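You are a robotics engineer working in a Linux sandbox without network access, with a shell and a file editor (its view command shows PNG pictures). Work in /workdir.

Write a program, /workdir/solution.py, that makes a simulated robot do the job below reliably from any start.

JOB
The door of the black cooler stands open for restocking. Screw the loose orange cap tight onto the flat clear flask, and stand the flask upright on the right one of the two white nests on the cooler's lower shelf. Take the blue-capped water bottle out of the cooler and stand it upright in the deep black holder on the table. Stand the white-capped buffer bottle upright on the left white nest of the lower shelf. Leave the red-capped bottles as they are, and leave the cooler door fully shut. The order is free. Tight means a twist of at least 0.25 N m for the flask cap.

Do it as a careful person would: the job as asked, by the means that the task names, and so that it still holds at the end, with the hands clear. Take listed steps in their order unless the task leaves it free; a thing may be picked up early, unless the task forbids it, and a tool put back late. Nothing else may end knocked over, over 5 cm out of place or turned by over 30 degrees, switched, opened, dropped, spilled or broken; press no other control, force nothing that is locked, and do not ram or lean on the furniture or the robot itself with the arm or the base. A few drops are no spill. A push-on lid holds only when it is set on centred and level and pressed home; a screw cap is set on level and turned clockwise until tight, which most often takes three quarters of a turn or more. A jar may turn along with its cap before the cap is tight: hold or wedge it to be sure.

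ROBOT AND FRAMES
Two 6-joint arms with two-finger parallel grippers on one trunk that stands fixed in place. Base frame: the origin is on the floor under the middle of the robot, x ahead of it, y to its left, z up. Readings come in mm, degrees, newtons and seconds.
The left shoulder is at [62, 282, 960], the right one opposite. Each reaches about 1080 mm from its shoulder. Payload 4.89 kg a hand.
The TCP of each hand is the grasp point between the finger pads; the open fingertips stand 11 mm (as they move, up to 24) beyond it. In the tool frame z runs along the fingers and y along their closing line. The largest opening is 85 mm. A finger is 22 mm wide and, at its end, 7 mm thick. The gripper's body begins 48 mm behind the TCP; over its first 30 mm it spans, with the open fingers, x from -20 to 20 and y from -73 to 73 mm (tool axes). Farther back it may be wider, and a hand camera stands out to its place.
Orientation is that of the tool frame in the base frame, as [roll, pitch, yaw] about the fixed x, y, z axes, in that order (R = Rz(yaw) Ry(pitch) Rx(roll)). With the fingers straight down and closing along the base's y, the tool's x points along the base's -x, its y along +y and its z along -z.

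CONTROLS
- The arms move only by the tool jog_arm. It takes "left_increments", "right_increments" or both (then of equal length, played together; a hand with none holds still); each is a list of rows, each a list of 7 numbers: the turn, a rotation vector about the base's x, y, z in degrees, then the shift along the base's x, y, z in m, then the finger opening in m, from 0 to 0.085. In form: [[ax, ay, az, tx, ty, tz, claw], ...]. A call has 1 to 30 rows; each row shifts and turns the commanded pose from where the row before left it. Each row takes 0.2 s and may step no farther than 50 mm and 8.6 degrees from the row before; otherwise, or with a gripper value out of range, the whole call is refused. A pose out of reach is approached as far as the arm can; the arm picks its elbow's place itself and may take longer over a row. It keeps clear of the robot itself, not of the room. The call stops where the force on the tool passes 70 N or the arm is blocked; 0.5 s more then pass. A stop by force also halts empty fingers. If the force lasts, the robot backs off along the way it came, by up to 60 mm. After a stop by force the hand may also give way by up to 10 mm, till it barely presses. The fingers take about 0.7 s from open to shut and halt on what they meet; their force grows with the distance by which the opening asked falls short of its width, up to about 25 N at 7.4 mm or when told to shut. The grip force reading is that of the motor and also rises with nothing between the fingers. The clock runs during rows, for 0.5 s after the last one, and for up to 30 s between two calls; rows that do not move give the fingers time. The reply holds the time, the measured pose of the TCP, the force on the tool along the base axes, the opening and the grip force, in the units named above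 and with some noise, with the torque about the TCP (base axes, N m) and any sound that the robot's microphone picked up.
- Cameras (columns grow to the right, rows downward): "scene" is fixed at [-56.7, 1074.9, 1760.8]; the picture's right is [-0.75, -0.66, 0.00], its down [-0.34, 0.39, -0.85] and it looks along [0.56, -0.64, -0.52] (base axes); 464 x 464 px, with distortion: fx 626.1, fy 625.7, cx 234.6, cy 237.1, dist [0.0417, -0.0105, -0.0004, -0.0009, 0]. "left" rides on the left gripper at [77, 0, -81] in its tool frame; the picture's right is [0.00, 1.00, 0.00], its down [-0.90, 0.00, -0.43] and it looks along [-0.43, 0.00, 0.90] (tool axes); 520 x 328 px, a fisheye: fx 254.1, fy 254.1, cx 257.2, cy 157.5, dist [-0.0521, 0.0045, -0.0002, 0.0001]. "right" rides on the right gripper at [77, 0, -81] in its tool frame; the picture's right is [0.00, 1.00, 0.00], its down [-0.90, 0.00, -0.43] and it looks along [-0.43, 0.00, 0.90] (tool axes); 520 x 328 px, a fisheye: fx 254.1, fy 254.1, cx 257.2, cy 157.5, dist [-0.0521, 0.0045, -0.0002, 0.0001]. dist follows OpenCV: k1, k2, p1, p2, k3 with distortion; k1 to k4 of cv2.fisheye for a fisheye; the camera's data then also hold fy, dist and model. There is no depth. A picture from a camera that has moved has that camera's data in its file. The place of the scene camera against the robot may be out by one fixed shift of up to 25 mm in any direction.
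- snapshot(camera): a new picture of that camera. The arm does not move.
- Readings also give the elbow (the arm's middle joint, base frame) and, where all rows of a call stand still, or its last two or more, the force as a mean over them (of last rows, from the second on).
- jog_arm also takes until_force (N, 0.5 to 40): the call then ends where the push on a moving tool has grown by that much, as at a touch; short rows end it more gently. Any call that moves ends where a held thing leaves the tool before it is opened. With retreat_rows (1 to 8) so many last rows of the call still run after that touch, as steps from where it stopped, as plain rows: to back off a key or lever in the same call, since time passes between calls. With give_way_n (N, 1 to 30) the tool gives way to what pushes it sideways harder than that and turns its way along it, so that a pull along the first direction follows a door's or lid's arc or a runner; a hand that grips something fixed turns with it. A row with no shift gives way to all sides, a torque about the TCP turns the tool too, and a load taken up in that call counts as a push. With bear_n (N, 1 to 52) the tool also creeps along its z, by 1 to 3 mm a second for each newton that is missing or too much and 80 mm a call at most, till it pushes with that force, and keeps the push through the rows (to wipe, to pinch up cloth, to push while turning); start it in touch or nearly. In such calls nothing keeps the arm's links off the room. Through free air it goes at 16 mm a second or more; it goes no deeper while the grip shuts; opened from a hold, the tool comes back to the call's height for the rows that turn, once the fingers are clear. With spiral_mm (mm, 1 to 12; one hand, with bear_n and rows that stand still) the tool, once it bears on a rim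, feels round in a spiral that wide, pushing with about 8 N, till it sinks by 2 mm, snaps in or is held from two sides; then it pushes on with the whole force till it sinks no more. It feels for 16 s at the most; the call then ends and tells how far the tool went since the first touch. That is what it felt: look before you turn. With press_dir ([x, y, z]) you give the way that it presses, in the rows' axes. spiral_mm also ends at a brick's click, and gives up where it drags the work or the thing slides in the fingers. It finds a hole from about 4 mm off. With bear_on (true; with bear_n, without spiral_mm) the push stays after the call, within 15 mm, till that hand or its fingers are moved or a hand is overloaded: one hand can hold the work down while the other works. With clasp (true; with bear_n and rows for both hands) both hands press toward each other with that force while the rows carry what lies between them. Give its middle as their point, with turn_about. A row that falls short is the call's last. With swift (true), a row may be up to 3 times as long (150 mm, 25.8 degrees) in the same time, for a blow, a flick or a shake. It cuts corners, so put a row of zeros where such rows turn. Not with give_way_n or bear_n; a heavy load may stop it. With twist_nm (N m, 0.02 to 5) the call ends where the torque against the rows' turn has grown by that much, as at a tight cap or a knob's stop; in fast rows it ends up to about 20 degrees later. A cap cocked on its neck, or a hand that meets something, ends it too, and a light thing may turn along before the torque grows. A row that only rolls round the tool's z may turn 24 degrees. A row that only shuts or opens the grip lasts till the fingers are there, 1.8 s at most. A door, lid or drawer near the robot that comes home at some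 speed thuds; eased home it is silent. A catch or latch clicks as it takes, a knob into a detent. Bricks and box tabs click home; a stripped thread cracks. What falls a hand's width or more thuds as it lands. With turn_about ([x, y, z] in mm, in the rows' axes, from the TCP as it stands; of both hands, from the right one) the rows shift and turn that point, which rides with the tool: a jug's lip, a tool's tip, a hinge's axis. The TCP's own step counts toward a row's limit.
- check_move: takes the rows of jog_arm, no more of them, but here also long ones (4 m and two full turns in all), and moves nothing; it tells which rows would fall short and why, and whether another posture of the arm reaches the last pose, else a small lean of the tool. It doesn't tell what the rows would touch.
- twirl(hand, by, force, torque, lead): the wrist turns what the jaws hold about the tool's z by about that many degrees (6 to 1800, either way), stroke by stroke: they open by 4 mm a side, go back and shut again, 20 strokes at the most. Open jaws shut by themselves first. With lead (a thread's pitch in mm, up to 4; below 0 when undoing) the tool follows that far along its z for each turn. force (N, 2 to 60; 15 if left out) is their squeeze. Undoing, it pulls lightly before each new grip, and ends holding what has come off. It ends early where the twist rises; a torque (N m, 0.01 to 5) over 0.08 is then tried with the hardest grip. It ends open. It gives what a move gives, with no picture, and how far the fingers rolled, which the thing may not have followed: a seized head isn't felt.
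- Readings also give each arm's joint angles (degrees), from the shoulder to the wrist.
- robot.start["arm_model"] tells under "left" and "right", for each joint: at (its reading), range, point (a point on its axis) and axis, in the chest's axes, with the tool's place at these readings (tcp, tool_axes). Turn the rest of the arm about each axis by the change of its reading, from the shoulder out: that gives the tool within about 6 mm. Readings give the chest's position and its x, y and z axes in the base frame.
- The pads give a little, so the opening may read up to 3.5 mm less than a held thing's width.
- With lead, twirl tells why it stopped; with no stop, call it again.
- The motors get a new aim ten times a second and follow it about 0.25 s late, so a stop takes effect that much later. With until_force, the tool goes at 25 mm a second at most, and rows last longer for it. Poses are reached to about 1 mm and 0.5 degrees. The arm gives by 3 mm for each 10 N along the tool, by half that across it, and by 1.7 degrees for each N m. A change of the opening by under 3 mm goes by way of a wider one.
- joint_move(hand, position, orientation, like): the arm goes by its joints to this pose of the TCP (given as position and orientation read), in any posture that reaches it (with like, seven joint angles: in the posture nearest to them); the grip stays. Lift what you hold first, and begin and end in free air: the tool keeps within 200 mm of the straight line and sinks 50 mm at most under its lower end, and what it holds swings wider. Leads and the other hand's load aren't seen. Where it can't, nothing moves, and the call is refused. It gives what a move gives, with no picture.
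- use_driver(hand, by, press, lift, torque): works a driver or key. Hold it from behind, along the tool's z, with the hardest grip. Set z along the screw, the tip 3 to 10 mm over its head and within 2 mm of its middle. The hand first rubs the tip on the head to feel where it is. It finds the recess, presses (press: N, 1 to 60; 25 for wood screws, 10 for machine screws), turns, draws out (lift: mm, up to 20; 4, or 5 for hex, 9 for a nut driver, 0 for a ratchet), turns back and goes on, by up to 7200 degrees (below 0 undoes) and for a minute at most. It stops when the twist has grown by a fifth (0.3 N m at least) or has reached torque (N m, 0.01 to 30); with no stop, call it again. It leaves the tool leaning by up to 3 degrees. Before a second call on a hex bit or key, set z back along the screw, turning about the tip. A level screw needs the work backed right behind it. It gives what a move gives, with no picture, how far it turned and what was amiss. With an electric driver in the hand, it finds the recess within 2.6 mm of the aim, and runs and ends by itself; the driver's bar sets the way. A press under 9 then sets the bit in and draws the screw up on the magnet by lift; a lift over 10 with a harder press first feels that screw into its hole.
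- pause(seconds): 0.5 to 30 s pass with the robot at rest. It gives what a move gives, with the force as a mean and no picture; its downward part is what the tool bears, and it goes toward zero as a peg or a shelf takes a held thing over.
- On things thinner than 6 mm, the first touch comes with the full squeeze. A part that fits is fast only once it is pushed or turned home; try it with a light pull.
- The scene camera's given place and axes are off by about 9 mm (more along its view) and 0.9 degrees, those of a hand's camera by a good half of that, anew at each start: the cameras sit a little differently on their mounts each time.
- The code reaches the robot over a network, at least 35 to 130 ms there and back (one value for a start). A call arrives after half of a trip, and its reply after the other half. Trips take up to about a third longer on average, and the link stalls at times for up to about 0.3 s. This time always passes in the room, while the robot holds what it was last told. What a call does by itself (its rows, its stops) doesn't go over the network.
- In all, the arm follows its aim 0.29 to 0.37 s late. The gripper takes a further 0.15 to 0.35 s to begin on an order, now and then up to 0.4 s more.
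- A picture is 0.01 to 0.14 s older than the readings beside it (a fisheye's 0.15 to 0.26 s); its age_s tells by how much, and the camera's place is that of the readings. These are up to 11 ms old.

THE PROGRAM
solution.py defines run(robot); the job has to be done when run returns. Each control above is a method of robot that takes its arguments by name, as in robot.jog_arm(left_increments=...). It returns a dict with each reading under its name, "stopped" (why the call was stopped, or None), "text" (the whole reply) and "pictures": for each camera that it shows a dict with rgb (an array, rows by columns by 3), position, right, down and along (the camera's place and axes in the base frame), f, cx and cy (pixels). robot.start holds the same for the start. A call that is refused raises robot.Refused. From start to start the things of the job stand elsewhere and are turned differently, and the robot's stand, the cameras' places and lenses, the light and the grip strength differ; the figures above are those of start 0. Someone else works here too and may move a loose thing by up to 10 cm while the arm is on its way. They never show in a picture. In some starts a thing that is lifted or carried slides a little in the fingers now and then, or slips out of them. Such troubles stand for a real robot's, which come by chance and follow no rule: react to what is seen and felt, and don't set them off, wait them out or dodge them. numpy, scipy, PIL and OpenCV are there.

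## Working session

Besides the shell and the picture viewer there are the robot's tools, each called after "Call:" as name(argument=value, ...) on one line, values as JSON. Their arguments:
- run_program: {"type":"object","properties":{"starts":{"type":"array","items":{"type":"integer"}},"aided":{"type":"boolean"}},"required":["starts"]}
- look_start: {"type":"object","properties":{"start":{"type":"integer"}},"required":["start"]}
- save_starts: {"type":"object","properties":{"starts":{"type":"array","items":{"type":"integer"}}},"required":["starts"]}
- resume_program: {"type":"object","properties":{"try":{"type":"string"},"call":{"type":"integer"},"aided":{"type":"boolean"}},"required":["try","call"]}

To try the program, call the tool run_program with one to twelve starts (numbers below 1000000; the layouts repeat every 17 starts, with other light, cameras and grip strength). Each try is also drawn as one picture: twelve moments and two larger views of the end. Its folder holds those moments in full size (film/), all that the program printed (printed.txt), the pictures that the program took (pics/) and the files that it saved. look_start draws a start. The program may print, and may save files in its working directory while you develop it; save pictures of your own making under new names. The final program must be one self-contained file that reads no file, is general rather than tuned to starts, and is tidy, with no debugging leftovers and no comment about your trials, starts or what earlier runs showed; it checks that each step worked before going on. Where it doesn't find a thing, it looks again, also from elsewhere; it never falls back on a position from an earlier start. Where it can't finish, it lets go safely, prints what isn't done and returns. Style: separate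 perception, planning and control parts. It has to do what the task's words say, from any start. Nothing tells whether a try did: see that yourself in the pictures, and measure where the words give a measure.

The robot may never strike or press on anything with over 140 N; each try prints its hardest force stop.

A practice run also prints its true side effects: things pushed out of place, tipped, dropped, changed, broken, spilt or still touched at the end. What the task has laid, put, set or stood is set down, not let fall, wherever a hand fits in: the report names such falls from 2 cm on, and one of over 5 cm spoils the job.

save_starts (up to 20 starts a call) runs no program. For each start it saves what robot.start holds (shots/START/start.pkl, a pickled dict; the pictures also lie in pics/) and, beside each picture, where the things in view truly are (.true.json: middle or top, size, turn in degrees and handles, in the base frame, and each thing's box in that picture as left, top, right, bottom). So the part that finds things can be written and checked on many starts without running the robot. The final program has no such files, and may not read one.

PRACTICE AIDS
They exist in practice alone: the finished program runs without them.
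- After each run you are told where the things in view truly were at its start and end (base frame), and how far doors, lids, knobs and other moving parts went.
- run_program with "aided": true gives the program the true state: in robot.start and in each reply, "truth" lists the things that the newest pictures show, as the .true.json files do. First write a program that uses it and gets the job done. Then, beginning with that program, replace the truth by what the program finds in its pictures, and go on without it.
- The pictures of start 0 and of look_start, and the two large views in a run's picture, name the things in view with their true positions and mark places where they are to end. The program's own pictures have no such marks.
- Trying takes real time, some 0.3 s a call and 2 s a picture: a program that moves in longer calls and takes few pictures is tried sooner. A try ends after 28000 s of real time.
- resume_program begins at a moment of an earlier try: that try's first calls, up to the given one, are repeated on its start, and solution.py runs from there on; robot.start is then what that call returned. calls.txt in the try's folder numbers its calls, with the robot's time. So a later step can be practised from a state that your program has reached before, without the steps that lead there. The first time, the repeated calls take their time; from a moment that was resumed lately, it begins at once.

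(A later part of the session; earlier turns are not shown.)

```bash
cd /workdir; cat src/p2_planning.py
```

```text
# ======================================================================================
# Planning
# ======================================================================================

# The arms are mirror images. Joints are listed as read; the third reading is always 0.
JOINT_RANGE = np.array([(-170, 170), (-95, 112), (-90, 90), (2, 164), (-66, 273), (-170, 170), (-175, 175)])
ARM_BASE = np.array([60.0, 420.0, 960.0])
UPPER_ARM, FOREARM, WRIST_OFFSET, WRIST_LENGTH, TOOL_LENGTH = 425.0, 392.0, 134.0, 100.0, 242.0
FLANGE_AXES = np.array([[-1.0, 0, 0], [0, 0, -1], [0, -1, 0]])
MIRROR = {"left": np.eye(3), "right": np.diag([1.0, -1.0, 1.0])}

# Fixed obstacles as (low corner, high corner); things rest on the first two.
BENCH_BLOCKS = {
    "table": ((588, -450, 0), (1300, 1500, TABLE_Z)),
    "lower shelf": ((718, -300, 995), (1250, 190, NEST_Z)),
    "upper shelf": ((718, -300, 1306), (1250, 190, 1318)),
    "cooler left": ((698, 188, 800), (1250, 230, 1720)),
    "cooler right": ((698, -340, 800), (1250, -295, 1720)),
    "cooler base": ((698, -340, 800), (1250, 230, 890)),
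    "red bottle": ((863, 108, 1000), (937, 182, 1185)),
    "incubator": ((590, 736, 800), (1300, 1500, 1800)),
    "incubator door": ((533, 718, 835), (595, 1500, 1800)),
}
ROBOT_BLOCKS = (((-160, -560, 640), (162, 560, 800)), ((-110, -30, 800), (-50, 30, 1500)),
                ((-110, -70, 1420), (40, 70, 1530)))
DOOR_BLOCKS = (((0, -32, 820), (578, 2, 1720)), ((520, 0, 890), (552, 45, 1030)))

OPEN, CAP_OPENING = 85.0, 46.0
HOVER_Z = 1030.0  # a downward hand clears everything on the table
TRAVEL_Z = 1165.0  # a level hand and its load clear everything on the table
AMPLE_CLEARANCE, LEAST_CLEARANCE, BARRED = 25.0, -3.0, -1000.0
FLASK_GRIP, BOTTLE_GRIP = (73.0, 9.0), (98.0, 5.0)  # height and pitch of the level hand
CAP_GRIP_HEIGHT = 159.0
FIRST_TURN = 168.0
HOOK_TILT, ROCK_TILT = 14.0, 41.0

# The hands meet behind the mast, where the cooler's door is not in the way.
MEETING = Pose((-340, 180, 1020), pointing(80, 0, 180))
LEFT_FOLDED = np.array([0, -44, 0, 114, 70, 90, 0])
LEFT_BEHIND = np.array([145, -44, 0, 114, 70, 90, 0])
RIGHT_FOLDED = np.array([-10, -48, 0, 108, 60, 90, -10])
RIGHT_BEHIND = np.array([138, -48, 0, 108, 60, 90, 0])
RIGHT_READY = np.array([138, 0, 0, 110, 170, 120, 0])
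LEFT_HUB = Pose((500, 430, 1170), downward(0))
LEFT_TUCKED = Pose((270, 290, 1200), downward(0))

# The left wrist flips over between its downward and its level work.
FLIP_START = Pose((400, 400, 1250), downward(0))
FLIP_JOINTS = ((-30, -35, 0, 115, 40, 25, 0), (-30, -35, 0, 115, 15, -25, 0))
FLIP_END = Pose((480, 330, 1200), pointing(0, 25))

# Where the left camera looks from; all but the first are in the bench frame.
BENCH_LOOKOUTS = [Pose((520, 130, 1250), pointing(-20, 62, 180)), Pose((480, 60, 1270), pointing(-10, 58, 180)),
                  Pose((540, 200, 1230), pointing(-25, 62, 180))]
COOLER_LOOKOUT = Pose((620, -20, 1230), pointing(-10, 70, 180))
COOLER_CORNER = Pose((560, 200, 1230), pointing(-10, 80, 180))
TABLE_LOOKOUTS = [Pose((640, 480, 1150), downward(0)), Pose((760, 520, 1090), downward(-80)),
                  Pose((790, 480, 1080), downward(0)), Pose((770, 460, 1090), downward(90))]
LEVEL_LOOKOUTS = [Pose((590, 400, TRAVEL_Z), pointing(0, 20)), Pose((600, 560, TRAVEL_Z), pointing(0, 20)),
                  Pose((600, 60, TRAVEL_Z), pointing(-15, 10)), Pose((615, -60, TRAVEL_Z), pointing(-5, 10))]
FREE_SPOT = Pose((780, 480, TABLE_Z))
LEFT_ASIDE = Pose((680, 570, TRAVEL_Z), pointing(0, 10))

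Block = namedtuple("Block", "pose half rounding kind")
Option = namedtuple("Option", "plan penalty")


class NoWay(Unfinished):
    """None of the ways to do a step is clear and within reach."""


def solve_arm(hand, pose, flipped=False):
    """Joint angles for a tool pose with the elbow up; None when out of reach."""
    mirror = MIRROR[hand]
    axes = mirror @ pose.axes @ mirror
    wrist = mirror @ pose.position - TOOL_LENGTH * axes[:, 2] - ARM_BASE
    radius = np.hypot(*wrist[:2])
    if radius <= WRIST_OFFSET:
        return None
    azimuth = heading(wrist) + np.degrees(np.arcsin(WRIST_OFFSET / radius))
    axes, wrist = turn(EZ, -azimuth) @ axes, turn(EZ, -azimuth) @ wrist
    sign = -1 if flipped else 1
    bend = sign * np.degrees(np.arccos(np.clip(-axes[1, 2], -1, 1)))
    pitch = np.degrees(np.arctan2(-sign * axes[0, 2], -sign * axes[2, 2]))
    x, _, z = wrist - WRIST_LENGTH * turn(EY, pitch)[:, 0]
    cosine = (x * x + z * z - UPPER_ARM ** 2 - FOREARM ** 2) / (2 * UPPER_ARM * FOREARM)
    if abs(cosine) > 1:
        return None
    elbow = np.arccos(cosine)
    lift = np.degrees(np.arctan2(x, z) - np.arctan2(FOREARM * np.sin(elbow), UPPER_ARM + FOREARM * cosine))
    elbow = np.degrees(elbow)
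    rest = (turn(EY, pitch) @ turn(EX, bend) @ FLANGE_AXES).T @ axes
    return np.array([wrap(-azimuth), lift, 0, elbow, wrap(lift + elbow - pitch - 103.5) + 103.5, bend,
                     -heading(rest[:, 0])])


def arm_frames(hand, joints):
    """The tool pose and the points of the arm from the shoulder to the wrist."""
    swivel, pitch = turn(EZ, -joints[0]), turn(EY, joints[1] + joints[3] - joints[4])
    elbow = UPPER_ARM * turn(EY, joints[1])[:, 2]
    wrist = elbow + FOREARM * turn(EY, joints[1] + joints[3])[:, 2]
    points = np.array([-138 * EY, elbow - 138 * EY, elbow - 7 * EY, wrist - 7 * EY, wrist - WRIST_OFFSET * EY,
                       wrist - WRIST_OFFSET * EY + WRIST_LENGTH * pitch[:, 0]]) @ swivel.T + ARM_BASE
    axes = swivel @ pitch @ turn(EX, joints[5]) @ FLANGE_AXES @ turn(EZ, -joints[6])
    mirror = MIRROR[hand]
    return Pose(mirror @ (points[-1] + TOOL_LENGTH * axes[:, 2]), mirror @ axes @ mirror), points @ mirror


def is_downward(pose):
    return pose.pitch > 44


def held_load(thing, grasp):
    """How a thing will sit in the hand once the fingers have centred and squared it."""
    yaw = thing.pose.yaw if is_downward(grasp) else heading(grasp.axes[:, 2])
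    in_hand = grasp.inverse() @ upright(thing.pose.position, yaw)
    return Load(thing, in_hand.shifted(-in_hand.position[1] * EY), thing.grip_width)


def cap_pinch(spot, tilt):
    """The hand at a cap on the table, tilted about its closing line; a positive tilt raises the camera."""
    axes = downward(spot.yaw) @ turn(EY, tilt)
    height = 2.5 + np.abs(axes[2]) @ (11.0, 0.0, 7.5)
    return Pose(spot.position + height * EZ - 16 * axes[:, 2], axes)


def rocking_arc(spot):
    """The hand's poses that tip a cap over by nearly a quarter turn."""
    return [cap_pinch(spot, tilt) for tilt in np.linspace(-ROCK_TILT, ROCK_TILT, 5)]


def joint_margin(joints):
    return min((joints - JOINT_RANGE[:, 0]).min(), (JOINT_RANGE[:, 1] - joints).min(), abs(joints[5]) - 10)


def straight_path(poses, step=45.0, swing=12.0):
    """Poses at short intervals along straight lines through the given ones."""
    path = [poses[0]]
    for start, end in zip(poses, poses[1:]):
        rotation = rotation_between(start.axes, end.axes)
        angle = np.linalg.norm(rotation)
        count = int(np.ceil(max(start.distance(end) / step, angle / swing, 1)))
        path += [Pose(start.position + (end.position - start.position) * share,
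                      turn(unit(rotation), angle * share) @ start.axes if angle > 1e-6 else start.axes)
                 for share in np.arange(1, count + 1) / count]
    return path


def joint_path(hand, joint_sets, swing=6.0):
    """Tool poses along straight lines in joint space."""
    return [arm_frames(hand, joints)[0] for start, end in zip(joint_sets, joint_sets[1:])
            for joints in np.linspace(start, end, int(np.abs(np.subtract(end, start)).max() / swing) + 2)[1:]]


def capsules(*items):
    """Rows of (x, y, z, radius) for spheres that fill (start, end, radius, count) capsules."""
    return np.vstack([np.column_stack([np.linspace(start, end, count), np.full(count, radius)])
                      for start, end, radius, count in items])


def block_between(frame, low, high, kind, rounding=0.0):
    return Block(frame @ Pose(np.add(low, high) / 2), np.subtract(high, low) / 2, rounding, kind)


def block_distance(block, spheres):
    excess = np.abs(block.pose.inward(spheres[:, :3])) - block.half
    flat = excess[:, :2] + block.rounding
    level = np.linalg.norm(np.maximum(flat, 0), axis=1) + np.minimum(flat.max(1), 0) - block.rounding
    apart = np.hypot(np.maximum(level, 0), np.maximum(excess[:, 2], 0))
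    return apart + np.minimum(np.maximum(level, excess[:, 2]), 0) - spheres[:, 3]


class Planner:
    """Chooses among ways to do a step by the room that the arm has on each."""

    def __init__(self, scene):
        self.scene = scene

    # ---- clearance ----

    def _blocks(self, besides, with_door, guests=()):
        scene, origin = self.scene, Pose((0, 0, 0))
        blocks = [block_between(scene.bench, *corners, "support" if index < 2 else "wall")
                  for index, corners in enumerate(BENCH_BLOCKS.values())]
        blocks += [block_between(origin, *corners, "wall") for corners in ROBOT_BLOCKS]
        if with_door:
            blocks += [block_between(scene.door(scene.door_angle), *c, "wall") for c in DOOR_BLOCKS]
        present = [(thing, thing.pose) for thing in scene.things if thing.pose is not None and thing not in besides]
        for thing, pose in [*present, *guests]:
            blocks += [block_between(pose, (-length / 2, -width / 2, 0), (length / 2, width / 2, height),
                                     "support" if thing is scene.holder else "wall", rounding)
                       for length, width, height, rounding in thing.blocks]
        return blocks

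    def clearance(self, poses, flipped=False, opening=OPEN, load=None, besides=(), guests=(), hand="left"):
        """The least room along a path, in mm; very low when a pose is out of reach.

        The things in besides are left out; guests are further (thing, pose) obstacles.
        """
        opening = load.width if load else opening
        tip, finger = fingertip_reach(opening), opening / 2 + 5
        gripper = capsules(((0, -50, -64), (0, 50, -64), 23, 6), ((45, 0, -115), (80, 0, -90), 24, 3),
                           *[((0, side * (finger + 6), -32), (0, side * 52, -50), 15, 2) for side in (-1, 1)])
        tips = capsules(*[((0, side * finger, tip - 9), (0, side * (finger + 4), -20), 11, 3) for side in (-1, 1)])
        carried = np.zeros((0, 4))
        if load:
            length, _, height, _ = load.thing.blocks[0]
            ends = load.in_hand.outward([(0, 0, min(length, height) / 2), (0, 0, max(height - length / 2, 8))])
            carried = capsules((*ends, length / 2, 3))
        links, fingers, loads, least = [], [], [], np.inf
        for pose in straight_path(poses):
            joints = solve_arm(hand, pose, flipped)
            if joints is None or joint_margin(joints) < 4:
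                return BARRED
            shoulder, elbow, forearm, wrist, knuckle, flange = arm_frames(hand, joints)[1]
            inner = capsules((shoulder, elbow, 56, 8), (elbow, forearm, 60, 3), (forearm, wrist, 44, 12))
            placed = [np.column_stack([pose.outward(s[:, :3]), s[:, 3]]) for s in (gripper, tips, carried)]
            outer = np.vstack([capsules((flange - 20 * pose.axes[:, 2], pose.outward((0, 0, -105)), 41, 7)), placed[0]])
            gaps = np.linalg.norm(inner[:, None, :3] - outer[:, :3], axis=2) - inner[:, None, 3] - outer[:, 3]
            least = min(least, gaps.min() + 15, 3 * joint_margin(joints))
            across = unit(knuckle - wrist)
            links += [inner, outer, capsules((wrist - 25 * across, knuckle + 25 * across, 47, 8),
                                             (wrist, wrist, 66, 1), (knuckle, flange, 44, 4))]
            fingers.append(placed[1])
            loads.append(placed[2])
        links, fingers, loads = map(np.vstack, (links, fingers, loads))
        everything = np.vstack([links, fingers, loads])
        for block in self._blocks(besides, hand == "left", guests):
            least = min(least, block_distance(block, links if block.kind == "support" else everything).min())
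        return least

    def _room_at(self, spot):
        """The room round a thing that stands at a spot of the table."""
        foot = np.array([[*spot.position + 20 * EZ, 45]])
        return min(block_distance(block, foot)[0] for block in self._blocks([], False)[1:])

    @staticmethod
    def choose(options, clearance, what):
        """The plan with the best balance of room and preference."""
        best, best_score = None, -np.inf
        for plan, penalty in sorted(options, key=lambda option: option.penalty):
            if AMPLE_CLEARANCE - penalty <= best_score:
                break
            room = clearance(plan)
            if room >= LEAST_CLEARANCE and min(room, AMPLE_CLEARANCE) - penalty > best_score:
                best, best_score = plan, min(room, AMPLE_CLEARANCE) - penalty
        if best is None:
            raise NoWay(f"there is no clear way to {what}")
        return best

    # ---- work from above ----

    def cap_grasp(self, besides=()):
        """A grasp of the cap, from straight above and across its round side where there is room for that."""
        cap = self.scene.cap
        swings = range(0, 360, 15)
        spots = [cap.pose @ upright((0, 0, 0), swing) for swing in swings]
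        options = [Option(cap_pinch(spot, tilt), abs(wrap(spot.yaw)) / 60 + abs(tilt) / 4 + 18 * bool(tilt)
                          + 30 * (cap.oblong and swing % 180 > 0))
                   for spot, swing in zip(spots, swings) for tilt in (0, -15, 15, -28, 28, -ROCK_TILT, ROCK_TILT)]
        return self.choose(options, lambda grasp: self._cap_room(grasp, besides), "pick up the cap")

    def _cap_room(self, grasp, besides=(), guests=()):
        return self.clearance(self.reach_path(grasp)[::-1], opening=CAP_OPENING,
                              besides=[self.scene.cap, *besides], guests=guests)

    def rocking_place(self, load):
        """The path that lays the cap on a spot with room to rock it over, if it needs that."""
        lows = [self.scene.bench @ upright((x, y, TABLE_Z), yaw) @ load.in_hand.inverse()
                for x in range(660, 841, 30) for y in range(330, 651, 40) for yaw in range(0, 360, 15)]
        options = [Option(low, abs(wrap(low.yaw - 180)) / 60 + low.distance(self.scene.bench @ FREE_SPOT) / 40)
                   for low in lows]

        def room(low):
            spot = upright((low @ load.in_hand).position, low.yaw - 180)
            arc = [cap_pinch(spot, 0)] if load.thing.top is LOOSE_CAP else rocking_arc(spot)
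            if self._room_at(spot) < 0 or self.clearance(arc[:1], opening=CAP_OPENING) < 0:
                return BARRED
            return min(self.clearance([*self.lift_path(low)[::-1], *arc], opening=CAP_OPENING),
                       self.clearance(self.reach_path(arc[-1])))

        return self.lift_path(self.choose(options, room, "turn the cap over"))[::-1]

    def cap_on_neck(self, yaw, lean, tilt=0.0, slide=0.0, rise=0.0):
        """A pose of the cap over the neck, dipped on its side toward the lean and slid that way."""
        neck = self.scene.flask.pose.position + FLASK_HEIGHT * EZ
        return Pose(neck + slide * lean + rise * EZ, turn(np.cross(EZ, lean), tilt) @ turn(EZ, yaw))

    def hooking(self, load):
        """The cap's yaw and the side to dip, with the fingers closing along the oval neck."""
        flask = self.scene.flask
        grip_yaw = (Pose((0, 0, 0), downward(0)) @ load.in_hand).yaw
        options = [Option((flask.pose.yaw + quarter + grip_yaw, side * flask.pose.axes[:, 0]),
                          abs(wrap(flask.pose.yaw + quarter)) / 60) for quarter in (-90, 90) for side in (-1, 1)]

        def room(plan):
            caps = [self.cap_on_neck(*plan, rise=50), self.cap_on_neck(*plan, HOOK_TILT, 4, 12),
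                    self.cap_on_neck(*plan, HOOK_TILT, 4, -6), self.cap_on_neck(*plan, rise=-12)]
            return self.clearance([cap @ load.in_hand.inverse() for cap in caps], opening=29, besides=[flask])

        return self.choose(options, room, "set the cap on the flask")

    def neck_grasp(self, sweep):
        """A grasp of the flask's cap, or across its bare oval neck, with room for a clockwise turn."""
        flask = self.scene.flask
        position = flask.pose.position + CAP_GRIP_HEIGHT * EZ

        def room(grasp):
            path = [grasp.turned(EZ, -angle, position) for angle in np.linspace(0, sweep, 5)]
            rolls = [solve_arm("left", pose) for pose in (path[0], path[-1])]
            if any(roll is None for roll in rolls) or rolls[0][6] < rolls[1][6] - 1:
                return BARRED
            return self.clearance(path, opening=CAP_OPENING, besides=[flask])

        yaws = (flask.pose.yaw, flask.pose.yaw + 180) if flask.top is COLLAR else range(-60, 181, 15)
        options = [Option(Pose(position, downward(yaw)), abs(wrap(yaw - 30)) / 60) for yaw in yaws]
        return self.choose(options, room, "take the flask from above")

    def hanging_path(self, low, load):
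        """From a pose with the flask on the table up to the hub; the hand keeps its yaw."""
        hub = Pose(LEFT_HUB.position, low.axes)
        options = []
        for rise in (200, 160, 120, 80, 50):
            for side in (0, -70, 70):
                high = Pose(self.scene.bench.outward((660, 450 + side, 1170)), low.axes)
                options.append(Option([low, low.shifted(rise * EZ), high, hub], (200 - rise) / 30 + abs(side) / 35))
        return self.choose(options, lambda path: self.clearance(path, load=load, besides=[self.scene.cap]),
                           "lift the flask")

    def meeting(self, load):
        """The left hand's pose with the flask's flats between the right hand's fingers."""
        poses = [upright(MEETING.position - 62 * EZ, heading(MEETING.axes[:, 2]) + half) @ load.in_hand.inverse()
                 for half in (0, 180)]
        return min(poses, key=lambda pose: abs(solve_arm("left", pose)[6] - 70))

    def parking(self, load, cap_grasp=None):
        """The path that stands a hanging load where a level hand can take it, clear of a cap grasp."""
        bench, flask = self.scene.bench, self.scene.flask
        options = [Option(bench @ upright((x, y, TABLE_Z), yaw + half),
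                          np.hypot(x - 820, y - 440) / 25 + abs(yaw) / 10
                          + abs(wrap(yaw + half + load.in_hand.inverse().yaw - 180)) / 120)
                   for x in (740, 780, 820, 860) for y in range(340, 641, 50)
                   for yaw in (-15, 0, 15) for half in (0, 180)]

        def room(spot):
            if self._room_at(spot) < 0 or cap_grasp and self._cap_room(cap_grasp, guests=[(flask, spot)]) < 0:
                return BARRED
            try:
                path = self.hanging_path(spot @ load.in_hand.inverse(), load)
            except NoWay:
                return BARRED
            grasp = self._side_pose(flask, spot, wrap(spot.yaw, 180))
            return min(self.clearance(path, load=load), self._room_at(spot),
                       self.clearance(self.reach_path(grasp), flipped=True))

        spot = self.choose(options, room, f"set the {load.thing.name} down")
        return self.hanging_path(spot @ load.in_hand.inverse(), load)[::-1]

    # ---- work from the side ----

    def _side_grip(self, thing):
        return FLASK_GRIP if thing is self.scene.flask else BOTTLE_GRIP

    def _side_pose(self, thing, pose, azimuth):
        height, pitch = self._side_grip(thing)
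        return Pose(pose.position + height * EZ - 4 * turn(EZ, azimuth)[:, 0], pointing(azimuth, pitch))

    def holds_well(self, load):
        """Whether a load sits well enough in the level hand to be carried on."""
        grip, (height, pitch) = load.in_hand.inverse(), self._side_grip(load.thing)
        return grip.position[2] < height + 18 and abs(grip.pitch - pitch) < 14

    def righting(self, hand, load):
        """The hand's pose turned about its grip so that a swivelled load hangs upright."""
        righted = hand.turned(hand.axes[:, 1], hand.pitch - load.in_hand.inverse().pitch, hand.position)
        return righted if hand.pitch < righted.pitch - 6 and self.clearance([righted], True) > 0 else hand

    def outside(self, pose):
        """A pose drawn level out of the cooler, or raised above the table, to travel from."""
        if is_downward(pose):
            return pose.at_height(max(HOVER_Z, pose.position[2]))
        if pose.position[2] < NEST_Z + 40 or not self.scene.in_cooler(pose.outward((0, 0, 120))):
            return pose.at_height(TRAVEL_Z)
        depth = self.scene.bench.inward(pose.position)[0] - 615
        return pose.shifted(-max(depth, 0) * unit(pose.axes[:, 2] * (1, 1, 0)))

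    def reach_path(self, grasp):
        """The open hand's way from outside to a grasp, with stops to look from."""
        distances = (np.clip((HOVER_Z - grasp.position[2]) / 2, 0, 70),) if is_downward(grasp) else (105, 55)
        stops = [grasp.shifted(-distance * grasp.axes[:, 2]) for distance in distances]
        return [self.outside(stops[0]), *stops, grasp]

    def lift_path(self, grasp):
        """The loaded hand's way from a grasp: grasp, just above, outside."""
        above = grasp.shifted((30 if self.scene.in_cooler(grasp.position) else 60) * EZ)
        return [grasp, above, self.outside(above)]

    def route(self, start, end):
        """The level hand's way to an outside pose, round the cooler's corner."""
        sides = [self.scene.bench.inward(pose.position)[1] > 320 for pose in (start, end)]
        corner = self.scene.bench @ Pose((590, 320, TRAVEL_Z), pointing(0, end.pitch))
        return [self.outside(start), end] if sides[0] == sides[1] else [self.outside(start), corner, end]

    def _visit_room(self, grasp, load):
        return min(self.clearance(self.reach_path(grasp), flipped=True, besides=[load.thing]),
                   self.clearance(self.lift_path(grasp), flipped=True, load=load, besides=[load.thing]))

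    def side_grasp(self, thing):
        flask = thing is self.scene.flask
        usual = wrap(thing.pose.yaw, 180) if flask else -10 * self.scene.in_cooler(thing.pose.position)
        options = [Option(self._side_pose(thing, thing.pose, usual + swing), abs(swing) / (1 if flask else 6))
                   for swing in (range(-12, 13, 4) if flask else range(-40, 56, 5))]
        return self.choose(options, lambda grasp: self._visit_room(grasp, held_load(thing, grasp)),
                           f"pick up the {thing.name}")

    def placing(self, load, seat):
        """The path that stands a load on a seat; one that has swivelled may keep a slight lean."""
        grip = load.in_hand.inverse()
        usual = -12 * self.scene.in_cooler(seat.position) - heading(grip.axes[:, 2])
        swivel = round(np.clip(grip.pitch - self._side_grip(load.thing)[1], -7, 7))
        options = [Option(upright(seat.position, usual + swing) @ grip.turned(grip.axes[:, 1], lean, np.zeros(3)),
                          abs(swing) / 6 + 2 * abs(lean))
                   for swing in range(-24, 37, 3) for lean in {0, swivel}]
        low = self.choose(options, lambda pose: self._visit_room(pose, load), f"set the {load.thing.name} down")
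        return self.lift_path(low)[::-1]

    def stopover(self, load):
        """The path that stands a badly held load on a free spot of the table."""
        options = [Option(self.scene.bench @ Pose((x, y, TABLE_Z)), np.hypot(x - 760, y - 460) / 30)
                   for x in range(680, 890, 40) for y in range(320, 661, 40)]

        def room(spot):
            free = self._room_at(spot) - 10
            with suppress(NoWay):
                if free > 0:
                    return min(free, self._visit_room(self.placing(load, spot)[-1], load))
            return BARRED

        return self.placing(load, self.choose(options, room, f"stand the {load.thing.name} on the table"))

    def next_to_carry(self, things):
        """The first of some things that can be both taken and set on its seat."""
        for thing in things:
            try:
                self.placing(held_load(thing, self.side_grasp(thing)), self.scene.seat(thing))
                return thing
            except NoWay as problem:
                reason = problem
        raise reason

    def holder_lookouts(self, hand, load):
        """Poses from which the holder shows beside the held bottle, best first."""
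        holder = self.scene.holder.pose.position
        poses = [Pose(holder + turn(EZ, azimuth) @ (-ahead, aside, 150), pointing(azimuth, hand.pitch))
                 for aside in (-240, -200, 220) for ahead in (150, 190) for azimuth in (-10, 0, -20)]
        return [pose for pose in poses if self.clearance(
            self.route(hand, pose.at_height(TRAVEL_Z)) + [pose], flipped=True, load=load) > 10]

    # ---- the door ----

    def door_push(self, radius, steer, angle):
        """The right hand's pose with its shut fingertips on the outside of the door."""
        axes = self.scene.bench.axes @ pointing(10 + steer * angle, 20, 180)
        return Pose(self.scene.door(angle).outward((radius, 2, 1270)) - 24 * axes[:, 2], axes)

    def door_arc(self, start):
        """The pushing hand's pose as a function of the door's angle."""
        options = [Option(partial(self.door_push, radius, steer), (548 - radius) / 4 + (0.3 - steer) * 50)
                   for radius in (548, 525, 500, 450) for steer in (0.3, 0.22, 0.15)]
        return self.choose(options, lambda push: self.clearance(
            [push(angle) for angle in np.linspace(start + 2, 2, 15)], opening=0, hand="right"), "push the door shut")
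```

```bash
cd /workdir; cat src/p3_control.py
```

```text
# ======================================================================================
# Control
# ======================================================================================

STILL = (np.zeros(3), np.zeros(3))
BRISK_STEP, GENTLE_STEP = 49.0, 12.0  # mm for each row


class Slipped(Unfinished):
    """The held thing has left the fingers, or sits in them so badly that it must be taken anew."""


class Link:
    """The connection to the robot, with its latest readings."""

    def __init__(self, robot):
        self.robot, self.readings = robot, dict(robot.start)

    def call(self, control, **arguments):
        try:
            reply = getattr(self.robot, control)(**arguments)
        except self.robot.Refused as refusal:
            raise Unfinished(f"{control} was refused: {refusal}") from refusal
        self.readings.update(reply)
        return reply


class Arm:
    """One arm; every move is checked for its arrival and for its load."""

    def __init__(self, link, hand):
        self.link, self.hand = link, hand
        self.mount = Mount()
        self.asked_opening = min(self.opening, OPEN)
        self.load = None

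    def _reading(self, name):
        return np.array(self.link.readings[f"{self.hand}_{name}"], float)

    @property
    def pose(self):
        axes = Rotation.from_euler("xyz", self._reading("orientation"), degrees=True).as_matrix()
        return Pose(self._reading("position"), axes)

    @property
    def joints(self):
        return self._reading("joint angles")

    @property
    def opening(self):
        return float(self._reading("width"))

    @property
    def flipped(self):
        return self.joints[5] < 0

    @property
    def twist(self):
        """The torque that resists a clockwise turn, in N m."""
        return self._reading("ft_torque")[2]

    def _jog(self, rows, **guards):
        """Plays rows of (rotation, shift); tells whether a guard ended them."""
        increments = [[*map(float, rotation), *map(float, np.divide(shift, 1000)), self.asked_opening / 1000]
                      for rotation, shift in rows]
        stopped = self.link.call("jog_arm", **{f"{self.hand}_increments": increments}, **guards)["stopped"] or ""
        if self.load and ("left the tool" in stopped or abs(self.opening - self.load.width) > 3.5):
            name = self.load.thing.name
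            self.load = self.load._replace(width=self.opening) if self.opening > 8 else None
            raise Slipped(f"the {name} slipped in the fingers")
        if stopped and not (guards and "asked" in stopped):
            raise Unfinished(f"the {self.hand} arm was stopped ({stopped})")
        return bool(stopped)

    def _follow(self, poses, step, swing, settle, **guards):
        path = straight_path([self.pose, *poses], step, swing)
        rows = [(rotation_between(a.axes, b.axes), b.position - a.position) for a, b in zip(path, path[1:])]
        rows += [STILL] * settle
        return any(self._jog(rows[start:start + 30], **guards) for start in range(0, len(rows), 30))

    def _is_at(self, pose, distance, angle):
        here = self.pose
        return here.distance(pose) < distance and np.linalg.norm(rotation_between(here.axes, pose.axes)) < angle

    def move(self, *poses, step=40.0, swing=8.0):
        """Goes along straight lines through the poses."""
        if not all(self._is_at(pose, 2, 1) for pose in poses):
            self._follow(poses, step, swing, settle=2)
        if not self._is_at(poses[-1], 3, 2) and self._is_at(poses[-1], 15, 8):
            self._follow(poses[-1:], step, swing, settle=2)
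        if not self._is_at(poses[-1], 6, 4):
            raise Unfinished(f"the {self.hand} arm fell short of its aim")

    def swing(self, *targets, step=BRISK_STEP):
        """Goes along straight lines in joint space through poses or joint angles."""
        joint_sets = [solve_arm(self.hand, t, self.flipped) if isinstance(t, Pose) else t for t in targets]
        if any(joints is None for joints in joint_sets):
            raise Unfinished(f"a pose is out of the {self.hand} arm's reach")
        self.move(*joint_path(self.hand, [self.joints, *joint_sets]), step=step, swing=8.5)

    def repose(self, joints):
        """Goes to joint angles in any posture."""
        pose = arm_frames(self.hand, joints)[0]
        orientation = Rotation.from_matrix(pose.axes).as_euler("xyz", degrees=True)
        self.link.call("joint_move", hand=self.hand, position=pose.position.tolist(),
                       orientation=orientation.tolist(), like=[float(angle) for angle in joints])
        if np.abs(self.joints - joints).max() > 6:
            raise Unfinished(f"the {self.hand} arm did not take the posture asked")

    def touch(self, *poses, force, step=3.0):
        """Creeps through the poses; tells whether it met something."""
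        met = self._follow(poses, step, 3.0, settle=0, until_force=force)
        if not met and not self._is_at(poses[-1], 2.5, 2):
            met = self._follow(poses[-1:], step, 3.0, settle=2, until_force=force)
        return met

    def screw(self, angle, rate, **guards):
        """Turns clockwise about the vertical; tells whether a guard ended the turn."""
        rows = [(-rate * EZ, np.zeros(3))] * round(angle / rate)
        return self._jog(rows + [STILL] * 2, **guards)

    def grip(self, opening):
        """Opens or shuts the fingers and returns the width between them."""
        if opening > 0:
            self.load = None
        if opening != self.asked_opening:
            self.asked_opening = opening
            self._jog([STILL] * 3)
        return self.opening

    def look(self):
        picture = self.link.call("snapshot", camera=self.hand)["pictures"][self.hand]
        return View(picture, self.pose, self.opening, self.mount)
```

```bash
cd /workdir; head -c 29000 src/p4_job.py
```

```text
# ======================================================================================
# The job
# ======================================================================================

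ATTEMPTS = 5
TIGHT_TWIST, LEAST_TWIST = 0.36, 0.29  # N m: aimed at, and accepted when the fingers slip


class Job:
    """The steps of the job; each one checks its result and tries again where that can help."""

    def __init__(self, robot):
        link = Link(robot)
        self.left, self.right = Arm(link, "left"), Arm(link, "right")
        self.scene = Scene()
        self.planner = Planner(self.scene)
        self.taken_from = None
        self.cap_tight = self.door_shut = False

    def undone(self):
        scene = self.scene
        placed = [scene.holder.pose is not None and scene.is_seated(thing)
                  for thing in (scene.flask, scene.water, scene.buffer)]
        goals = ("the cap screwed tight", "the flask on the right nest", "the water bottle in the holder",
                 "the buffer bottle on the left nest", "the cooler door shut")
        return [goal for goal, met in zip(goals, (self.cap_tight, *placed, self.door_shut)) if not met]

    def _persist(self, step):
        """Tries a step until it works, clearing the hand after each mishap."""
        mishap = None
        for _ in range(2 * ATTEMPTS):
            try:
                if mishap:
                    self.clear_hand()
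                return step()
            except Unfinished as problem:
                print(f"Mishap: {problem}.")
                mishap = problem
        raise mishap

    # ---- looking ----

    def survey(self):
        """Finds the furniture, the door and the loose things, and calibrates the left camera."""
        left, scene = self.left, self.scene
        for lookout in BENCH_LOOKOUTS:
            left.move(lookout)
            cooler_views = [left.look()]
            if scene.find_bench(cooler_views):
                break
        else:
            raise Unfinished("the nests in the cooler were not found")
        left.move(scene.bench @ COOLER_LOOKOUT)
        cooler_views.append(left.look())
        left.move(scene.bench @ COOLER_CORNER)
        for shift in ((0, 0, 0), (-20, 25, 0), (0, -25, 15)):
            if scene.calibrate(cooler_views, [self._look_from(scene.bench @ lookout.shifted(shift))
                                              for lookout in TABLE_LOOKOUTS]):
                break
        else:
            raise Unfinished("the things on the table were not found")
        if not scene.find_door(cooler_views):
            raise Unfinished("the cooler door was not found")
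        scene.find(scene.water, cooler_views, scene.cooler_tiles())

    def _travel(self, pose):
        left = self.left
        if left.flipped:
            left.move(*self.planner.route(left.pose, pose))
        else:
            left.move(self.planner.outside(left.pose))
            left.swing(pose, step=GENTLE_STEP if left.load else BRISK_STEP)

    def _look_from(self, pose):
        self._travel(pose)
        return self.left.look()

    def _locate(self, thing):
        """Searches for a thing whose place is not known."""
        lookouts = LEVEL_LOOKOUTS if self.left.flipped else TABLE_LOOKOUTS
        if thing.pose is None and not any(self.scene.track(thing, self._look_from(self.scene.bench @ lookout))
                                          for lookout in lookouts):
            raise Unfinished(f"the {thing.name} was not found")

    def _as_planned(self, thing, planned, view):
        """Whether a picture shows a thing, and all around it, where a plan has them."""
        scene = self.scene
        if scene.should_show(thing, view) and not scene.track(thing, view):
            thing.pose = None
        others_moved = scene.watch(view, besides=thing)
        return not others_moved and thing.lies_like(planned)

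    def _look_at_load(self, strict=False):
        """Notes how the load sits in the fingers and returns the view past it.

        With strict, a load that a level hand holds badly counts as slipped.
        """
        left = self.left
        view = left.look()
        seen = measure_in_hand(view, left.load)
        left.load = seen or left.load
        if strict and left.flipped and not (seen and self.planner.holds_well(seen)):
            raise Slipped(f"the {left.load.thing.name} slid too far in the fingers")
        return view.behind([(left.load.thing.shape, view.hand @ left.load.in_hand)])

    # ---- taking and setting down ----

    def _take(self, thing, choose_grasp, opening, width, slack=2.5):
        """Reaches for a thing, looking again at every stop, and shuts the fingers on it."""
        left = self.left
        for _ in range(ATTEMPTS):
            left.grip(opening)
            self._locate(thing)
            planned, way_back = copy(thing), []
            *stops, grasp = self.planner.reach_path(choose_grasp())
            self._travel(stops[0])
            for stop in stops:
                left.move(stop)
                way_back.insert(0, stop)
                if not self._as_planned(thing, planned, left.look()):
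                    break
            else:
                met = left.touch(grasp.shifted(thing.pose.position - planned.pose.position), force=8, step=5)
                if not met and abs(left.grip(0) - width) < slack:
                    left.load = held_load(thing, left.pose)._replace(width=left.opening)
                    self.taken_from, thing.pose = thing.pose, None
                    return
                left.grip(opening)
            left.move(*way_back)
        raise Unfinished(f"the {thing.name} could not be taken hold of")

    def _lift(self):
        """Lifts the load clear; one that has not come up with the hand is set back and let go."""
        left = self.left
        grasp, above, outside = self.planner.lift_path(left.pose)
        try:
            left.move(above, step=15)
            self._look_at_load(strict=True)
        except Slipped:
            if left.load:
                self._look_at_load()
                righted = self.planner.righting(left.pose, left.load)
                left.touch(righted, righted.at_height(grasp.position[2] - 5), force=3)
                self._release(left.load.thing, self.taken_from)
            raise
        left.move(outside, step=30)

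    def _lower(self, choose_path):
        """Lowers the load until its seat bears it; returns its pose there."""
        left, thing = self.left, self.left.load.thing
        for _ in range(ATTEMPTS):
            planned, way_back = left.load, []
            *stops, low = choose_path()
            self._travel(stops[0])
            for stop in stops:
                if way_back and left.touch(stop, force=6, step=8):
                    break
                way_back.insert(0, stop)
                if self.scene.watch(self._look_at_load(strict=True)) or left.load is not planned:
                    break
            else:
                for aside in np.outer((0, 4, -4), low.axes[:, 1]):
                    left.move(stops[-1].shifted(aside))
                    met = left.touch(low.shifted(aside - 20 * EZ), force=3)
                    if met and left.pose.position[2] - low.position[2] < 12:
                        return low @ planned.in_hand
            left.move(*way_back)
        raise Unfinished(f"the {thing.name} could not be set down")

    def _release(self, thing, seat):
        """Opens the fingers, draws back and sees where the thing stands."""
        left = self.left
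        left.grip(OPEN)
        outside, lookout, *_ = self.planner.reach_path(left.pose)
        left.move(lookout, step=20)
        thing.pose = upright(seat.position, seat.yaw)
        if not self.scene.track(thing, left.look()):
            thing.pose = None
        left.move(outside)

    def clear_hand(self):
        """Leaves the left hand open and clear; what it holds is stood on a free spot of the table."""
        left, planner = self.left, self.planner
        if left.load:
            self._look_at_load()
            *stops, above, low = planner.stopover(left.load) if left.flipped else planner.parking(left.load)
            self._travel(stops[0])
            left.move(*stops)
            if not left.touch(above, low.shifted(-30 * EZ), force=3):
                raise Unfinished(f"the table was not felt under the {left.load.thing.name}")
            self._release(left.load.thing, low @ left.load.in_hand)
        elif left.asked_opening == 0:
            left.grip(OPEN)
            left.move(planner.reach_path(left.pose)[1], step=20)
        left.move(planner.outside(left.pose))

    # ---- the cap ----

    def cap_flask(self):
        """Screws the cap on tight and leaves the flask standing on the table."""
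        self._persist(self._close_flask)

    def _close_flask(self):
        if self.scene.flask.top is COLLAR:
            self._seat_cap()
        if not self.cap_tight:
            self._lift_by_cap()
            self._tighten()
            self._release(self.scene.flask, self._lower(lambda: self.planner.parking(self.left.load)))

    def _pick_cap(self):
        """Takes the cap from straight above; one that does not lie ready for that is righted first."""
        left, cap = self.left, self.scene.cap
        for _ in range(2 * ATTEMPTS):
            try:
                self._take(cap, self.planner.cap_grasp, CAP_OPENING, cap.grip_width, slack=13)
            except NoWay:
                self._move_flask_aside()
                continue
            self._lift()
            if cap.top is LOOSE_CAP and left.pose.pitch > 85 and abs(left.opening - cap.grip_width) < 2.5:
                return
            self._right_cap()
        raise Unfinished("the cap could not be stood upright")

    def _move_flask_aside(self):
        """Carries the open flask by its neck out of the way to the cap."""
        left, flask, planner = self.left, self.scene.flask, self.planner
        cap_grasp = planner.cap_grasp(besides=[flask])
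        self._take(flask, lambda: planner.neck_grasp(0), CAP_OPENING, NECK_WIDTH)
        left.move(*planner.hanging_path(left.pose, left.load)[1:], step=20)
        self._release(flask, self._lower(lambda: planner.parking(left.load, cap_grasp)))

    def _right_cap(self):
        """Lays the cap on a free spot and rocks it over there, a quarter turn at a time."""
        left, cap = self.left, self.scene.cap
        laid = self._lower(lambda: self.planner.rocking_place(left.load))
        spot = upright(laid.position, left.pose.yaw - 180)
        for _ in range((cap.top is ROLLED_CAP) + 2 * (cap.top is UPTURNED_CAP)):
            arc = rocking_arc(spot)
            left.grip(CAP_OPENING)
            left.move(*[pose.shifted(3 * EZ) for pose in arc[2::-1]], arc[0])
            if abs(left.grip(0) - cap.grip_width) > 2.5:
                break
            left.move(*[pose.shifted(12 * EZ) for pose in arc], step=10)
            left.touch(arc[-1].shifted(-8 * EZ), force=2, step=2)
            spot = spot @ Pose(-10 * EX)
        self._release(cap, spot)

    def _seat_cap(self):
        left, scene, planner = self.left, self.scene, self.planner
        self._pick_cap()
        for bias in (0, 0, 2, -2):
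            self._locate(scene.flask)
            planned, (yaw, lean) = copy(scene.flask), planner.hooking(left.load)
            hover = (planner.cap_on_neck(yaw, lean) @ left.load.in_hand.inverse()).at_height(HOVER_Z)
            left.swing(hover, step=GENTLE_STEP)
            if not self._as_planned(scene.flask, planned, self._look_at_load()):
                continue
            if self._hook_cap(yaw, lean, bias):
                left.grip(CAP_OPENING)
                scene.flask.top = SEATED_TOP
                left.move(left.pose.at_height(HOVER_Z))
                return
            left.move(hover)
        raise Unfinished("the cap could not be set on the neck")

    def _hook_cap(self, yaw, lean, bias):
        """Dips one side of the cap over the neck, draws it home, levels it and presses it down."""
        left = self.left

        def at(tilt, slide, rise):
            return self.planner.cap_on_neck(yaw, lean, tilt, slide + bias, rise) @ left.load.in_hand.inverse()

        def rise_now(tilt, slide):
            return left.pose.position[2] - at(tilt, slide, 0).position[2]

        left.move(at(HOOK_TILT, 4, 12))
        left.touch(at(HOOK_TILT, 4, -7), force=2, step=2)
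        rise = rise_now(HOOK_TILT, 4)
        left.move(at(HOOK_TILT, 4, rise + 1), at(HOOK_TILT, -3.5, rise + 1), at(10, -3.5, rise - 1.5),
                  at(0, -3, rise - 1), at(0, 0, rise - 2), step=1.5, swing=3.0)
        met = left.touch(at(0, 0, -20), force=3, step=2)
        seated = met and rise_now(0, 0) < -7.5
        if not seated:
            left.move(at(0, 0, 15), step=10)
        return seated

    def _lift_by_cap(self):
        """Starts the thread, lifts the flask by its cap and sees how it hangs."""
        left, scene, flask = self.left, self.scene, self.scene.flask
        sweep = FIRST_TURN if flask.top is SEATED_TOP else 0
        self._take(flask, lambda: self.planner.neck_grasp(sweep), CAP_OPENING, scene.cap.grip_width)
        if sweep:
            left.screw(sweep, 12, bear_n=8, twist_nm=0.2)
        flask.top = SCREWED_TOP
        on_table = (left.pose @ left.load.in_hand).at_height(TABLE_Z)
        left.load = left.load._replace(in_hand=left.pose.inverse() @ on_table)
        left.move(left.pose.shifted(60 * EZ), step=15)
        for _ in range(3):
            view = left.look()
            if search([view], COLLAR, [self.taken_from]).quality > 0.6:
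                flask.top, flask.pose = COLLAR, self.taken_from
                left.load = left.load._replace(thing=scene.cap, in_hand=left.load.in_hand @ Pose((0, 0, 143)))
                raise Unfinished("the cap did not catch the thread")
            hanging = measure_hanging(view, measure_in_hand(view, left.load) or left.load)
            if hanging:
                left.load = hanging
                return
            left.swing(left.pose.turned(EZ, 40, left.pose.position))
        raise Unfinished("the flask was lost from sight")

    def _tighten(self):
        """Brings the flask to the right hand, which holds it while the left one twists the cap."""
        left, right = self.left, self.right
        left.move(*self.planner.hanging_path(left.pose.shifted(-60 * EZ), left.load)[1:], step=30)
        left.swing(LEFT_HUB)
        left.move(LEFT_TUCKED)
        left.swing(LEFT_FOLDED, LEFT_BEHIND)
        before = MEETING.shifted(-90 * MEETING.axes[:, 2])
        right.grip(75)
        right.move(Pose((300, -450, 1230), right.pose.axes))
        right.swing(RIGHT_FOLDED, RIGHT_BEHIND, RIGHT_READY, before)
        try:
            left.swing(self.planner.meeting(left.load).shifted((0, 60, 15)))
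            self._look_at_load()
            left.move(self.planner.meeting(left.load))
            right.move(MEETING.shifted(-6 * MEETING.axes[:, 2]), step=20)
            if abs(right.grip(0) - self.scene.flask.grip_width) > 3:
                raise Unfinished("the right hand did not get hold of the flask")
            self._twist_tight()
        finally:
            right.grip(75)
            right.move(before)
            right.swing(RIGHT_READY, RIGHT_BEHIND)
            left.move(left.pose.shifted((0, 60, 15)))
            left.swing(LEFT_BEHIND, LEFT_FOLDED)
            left.move(LEFT_TUCKED, LEFT_HUB)

    def _twist_tight(self):
        """Turns the cap in short strokes until it resists; the right hand holds the flask."""
        left, twists = self.left, []
        load, flask = left.load, left.pose @ left.load.in_hand
        grip_z = flask.position[2] + CAP_GRIP_HEIGHT
        left.load = None
        try:
            while not self.cap_tight and len(twists) < 60:
                unwind = 120 * (left.joints[6] < -160)
                if unwind or left.pose.position[2] > grip_z + 5:
                    left.grip(CAP_OPENING)
                    left.swing(left.pose.turned(EZ, unwind, left.pose.position).at_height(grip_z))
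                    left.grip(0)
                stopped = left.screw(8, 4, twist_nm=0.6)
                twists.append(left.twist)
                self.cap_tight = stopped or twists[-1] > TIGHT_TWIST or min(twists[-4:]) > LEAST_TWIST
        finally:
            left.load = Load(load.thing, left.pose.inverse() @ flask, left.grip(0))
        if not self.cap_tight:
            raise Unfinished("the cap did not come tight")

    # ---- the cooler ----

    def restock(self):
        """Carries the flask and the bottles to their seats with a level hand."""
        left = self.left
        left.swing(FLIP_START)
        for joints in (*FLIP_JOINTS, solve_arm("left", FLIP_END, flipped=True)):
            left.repose(joints)
        self._persist(self._seat_goods)

    def _seat_goods(self):
        left, scene, planner = self.left, self.scene, self.planner
        goods = (scene.flask, scene.water, scene.buffer)
        for _ in range(ATTEMPTS):
            for thing in (scene.holder, *goods):
                self._locate(thing)
            misplaced = [thing for thing in goods if not scene.is_seated(thing)]
            if not misplaced:
                return
            thing = planner.next_to_carry(misplaced)
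            self._take(thing, lambda: planner.side_grasp(thing), OPEN, thing.grip_width)
            self._lift()
            if thing is scene.water:
                self._sight_holder()
            self._release(thing, self._lower(lambda: planner.placing(left.load, scene.seat(thing))))
        raise Unfinished("the flask and the bottles did not all stay in place")

    def _sight_holder(self):
        """Looks at the holder past the held bottle."""
        left = self.left
        for lookout in self.planner.holder_lookouts(left.pose, left.load)[:3]:
            self._travel(lookout.at_height(TRAVEL_Z))
            left.move(lookout)
            if self.scene.track(self.scene.holder, self._look_at_load(strict=True)):
                return

    def shut_door(self):
        """Pushes the door home with the right hand and feels that it stays shut."""
        right, scene, planner = self.right, self.scene, self.planner
        self._travel(scene.bench @ LEFT_ASIDE)
        start = scene.door_angle + 8
        push = planner.door_arc(start)
        joints = solve_arm("right", push(start))
        right.grip(0)
        right.swing(np.array([joints[0], *RIGHT_BEHIND[1:]]), joints)
        right.move(*map(push, np.arange(start, 5, -3)), push(5), step=15)
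        for force in (12, 20, 30):
            right.touch(push(-2), force=force)
            right.move(push(5), step=15)
            if right.touch(push(-2), force=3) and right.pose.distance(push(0)) < 11:
                self.door_shut = True
                break
        right.move(push(5), push(5).shifted(-100 * scene.bench.axes[:, 0]), step=20)
        if not self.door_shut:
            raise Unfinished("the door did not stay shut")


def run(robot):
    job = Job(robot)
    try:
        job.survey()
        job.cap_flask()
        job.restock()
        job.shut_door()
    except Unfinished as problem:
        with suppress(Unfinished):
            job.clear_hand()
        print(f"Stopped: {problem}. Not done: {', '.join(job.undone())}.")
    else:
        print("The job is done.")
```

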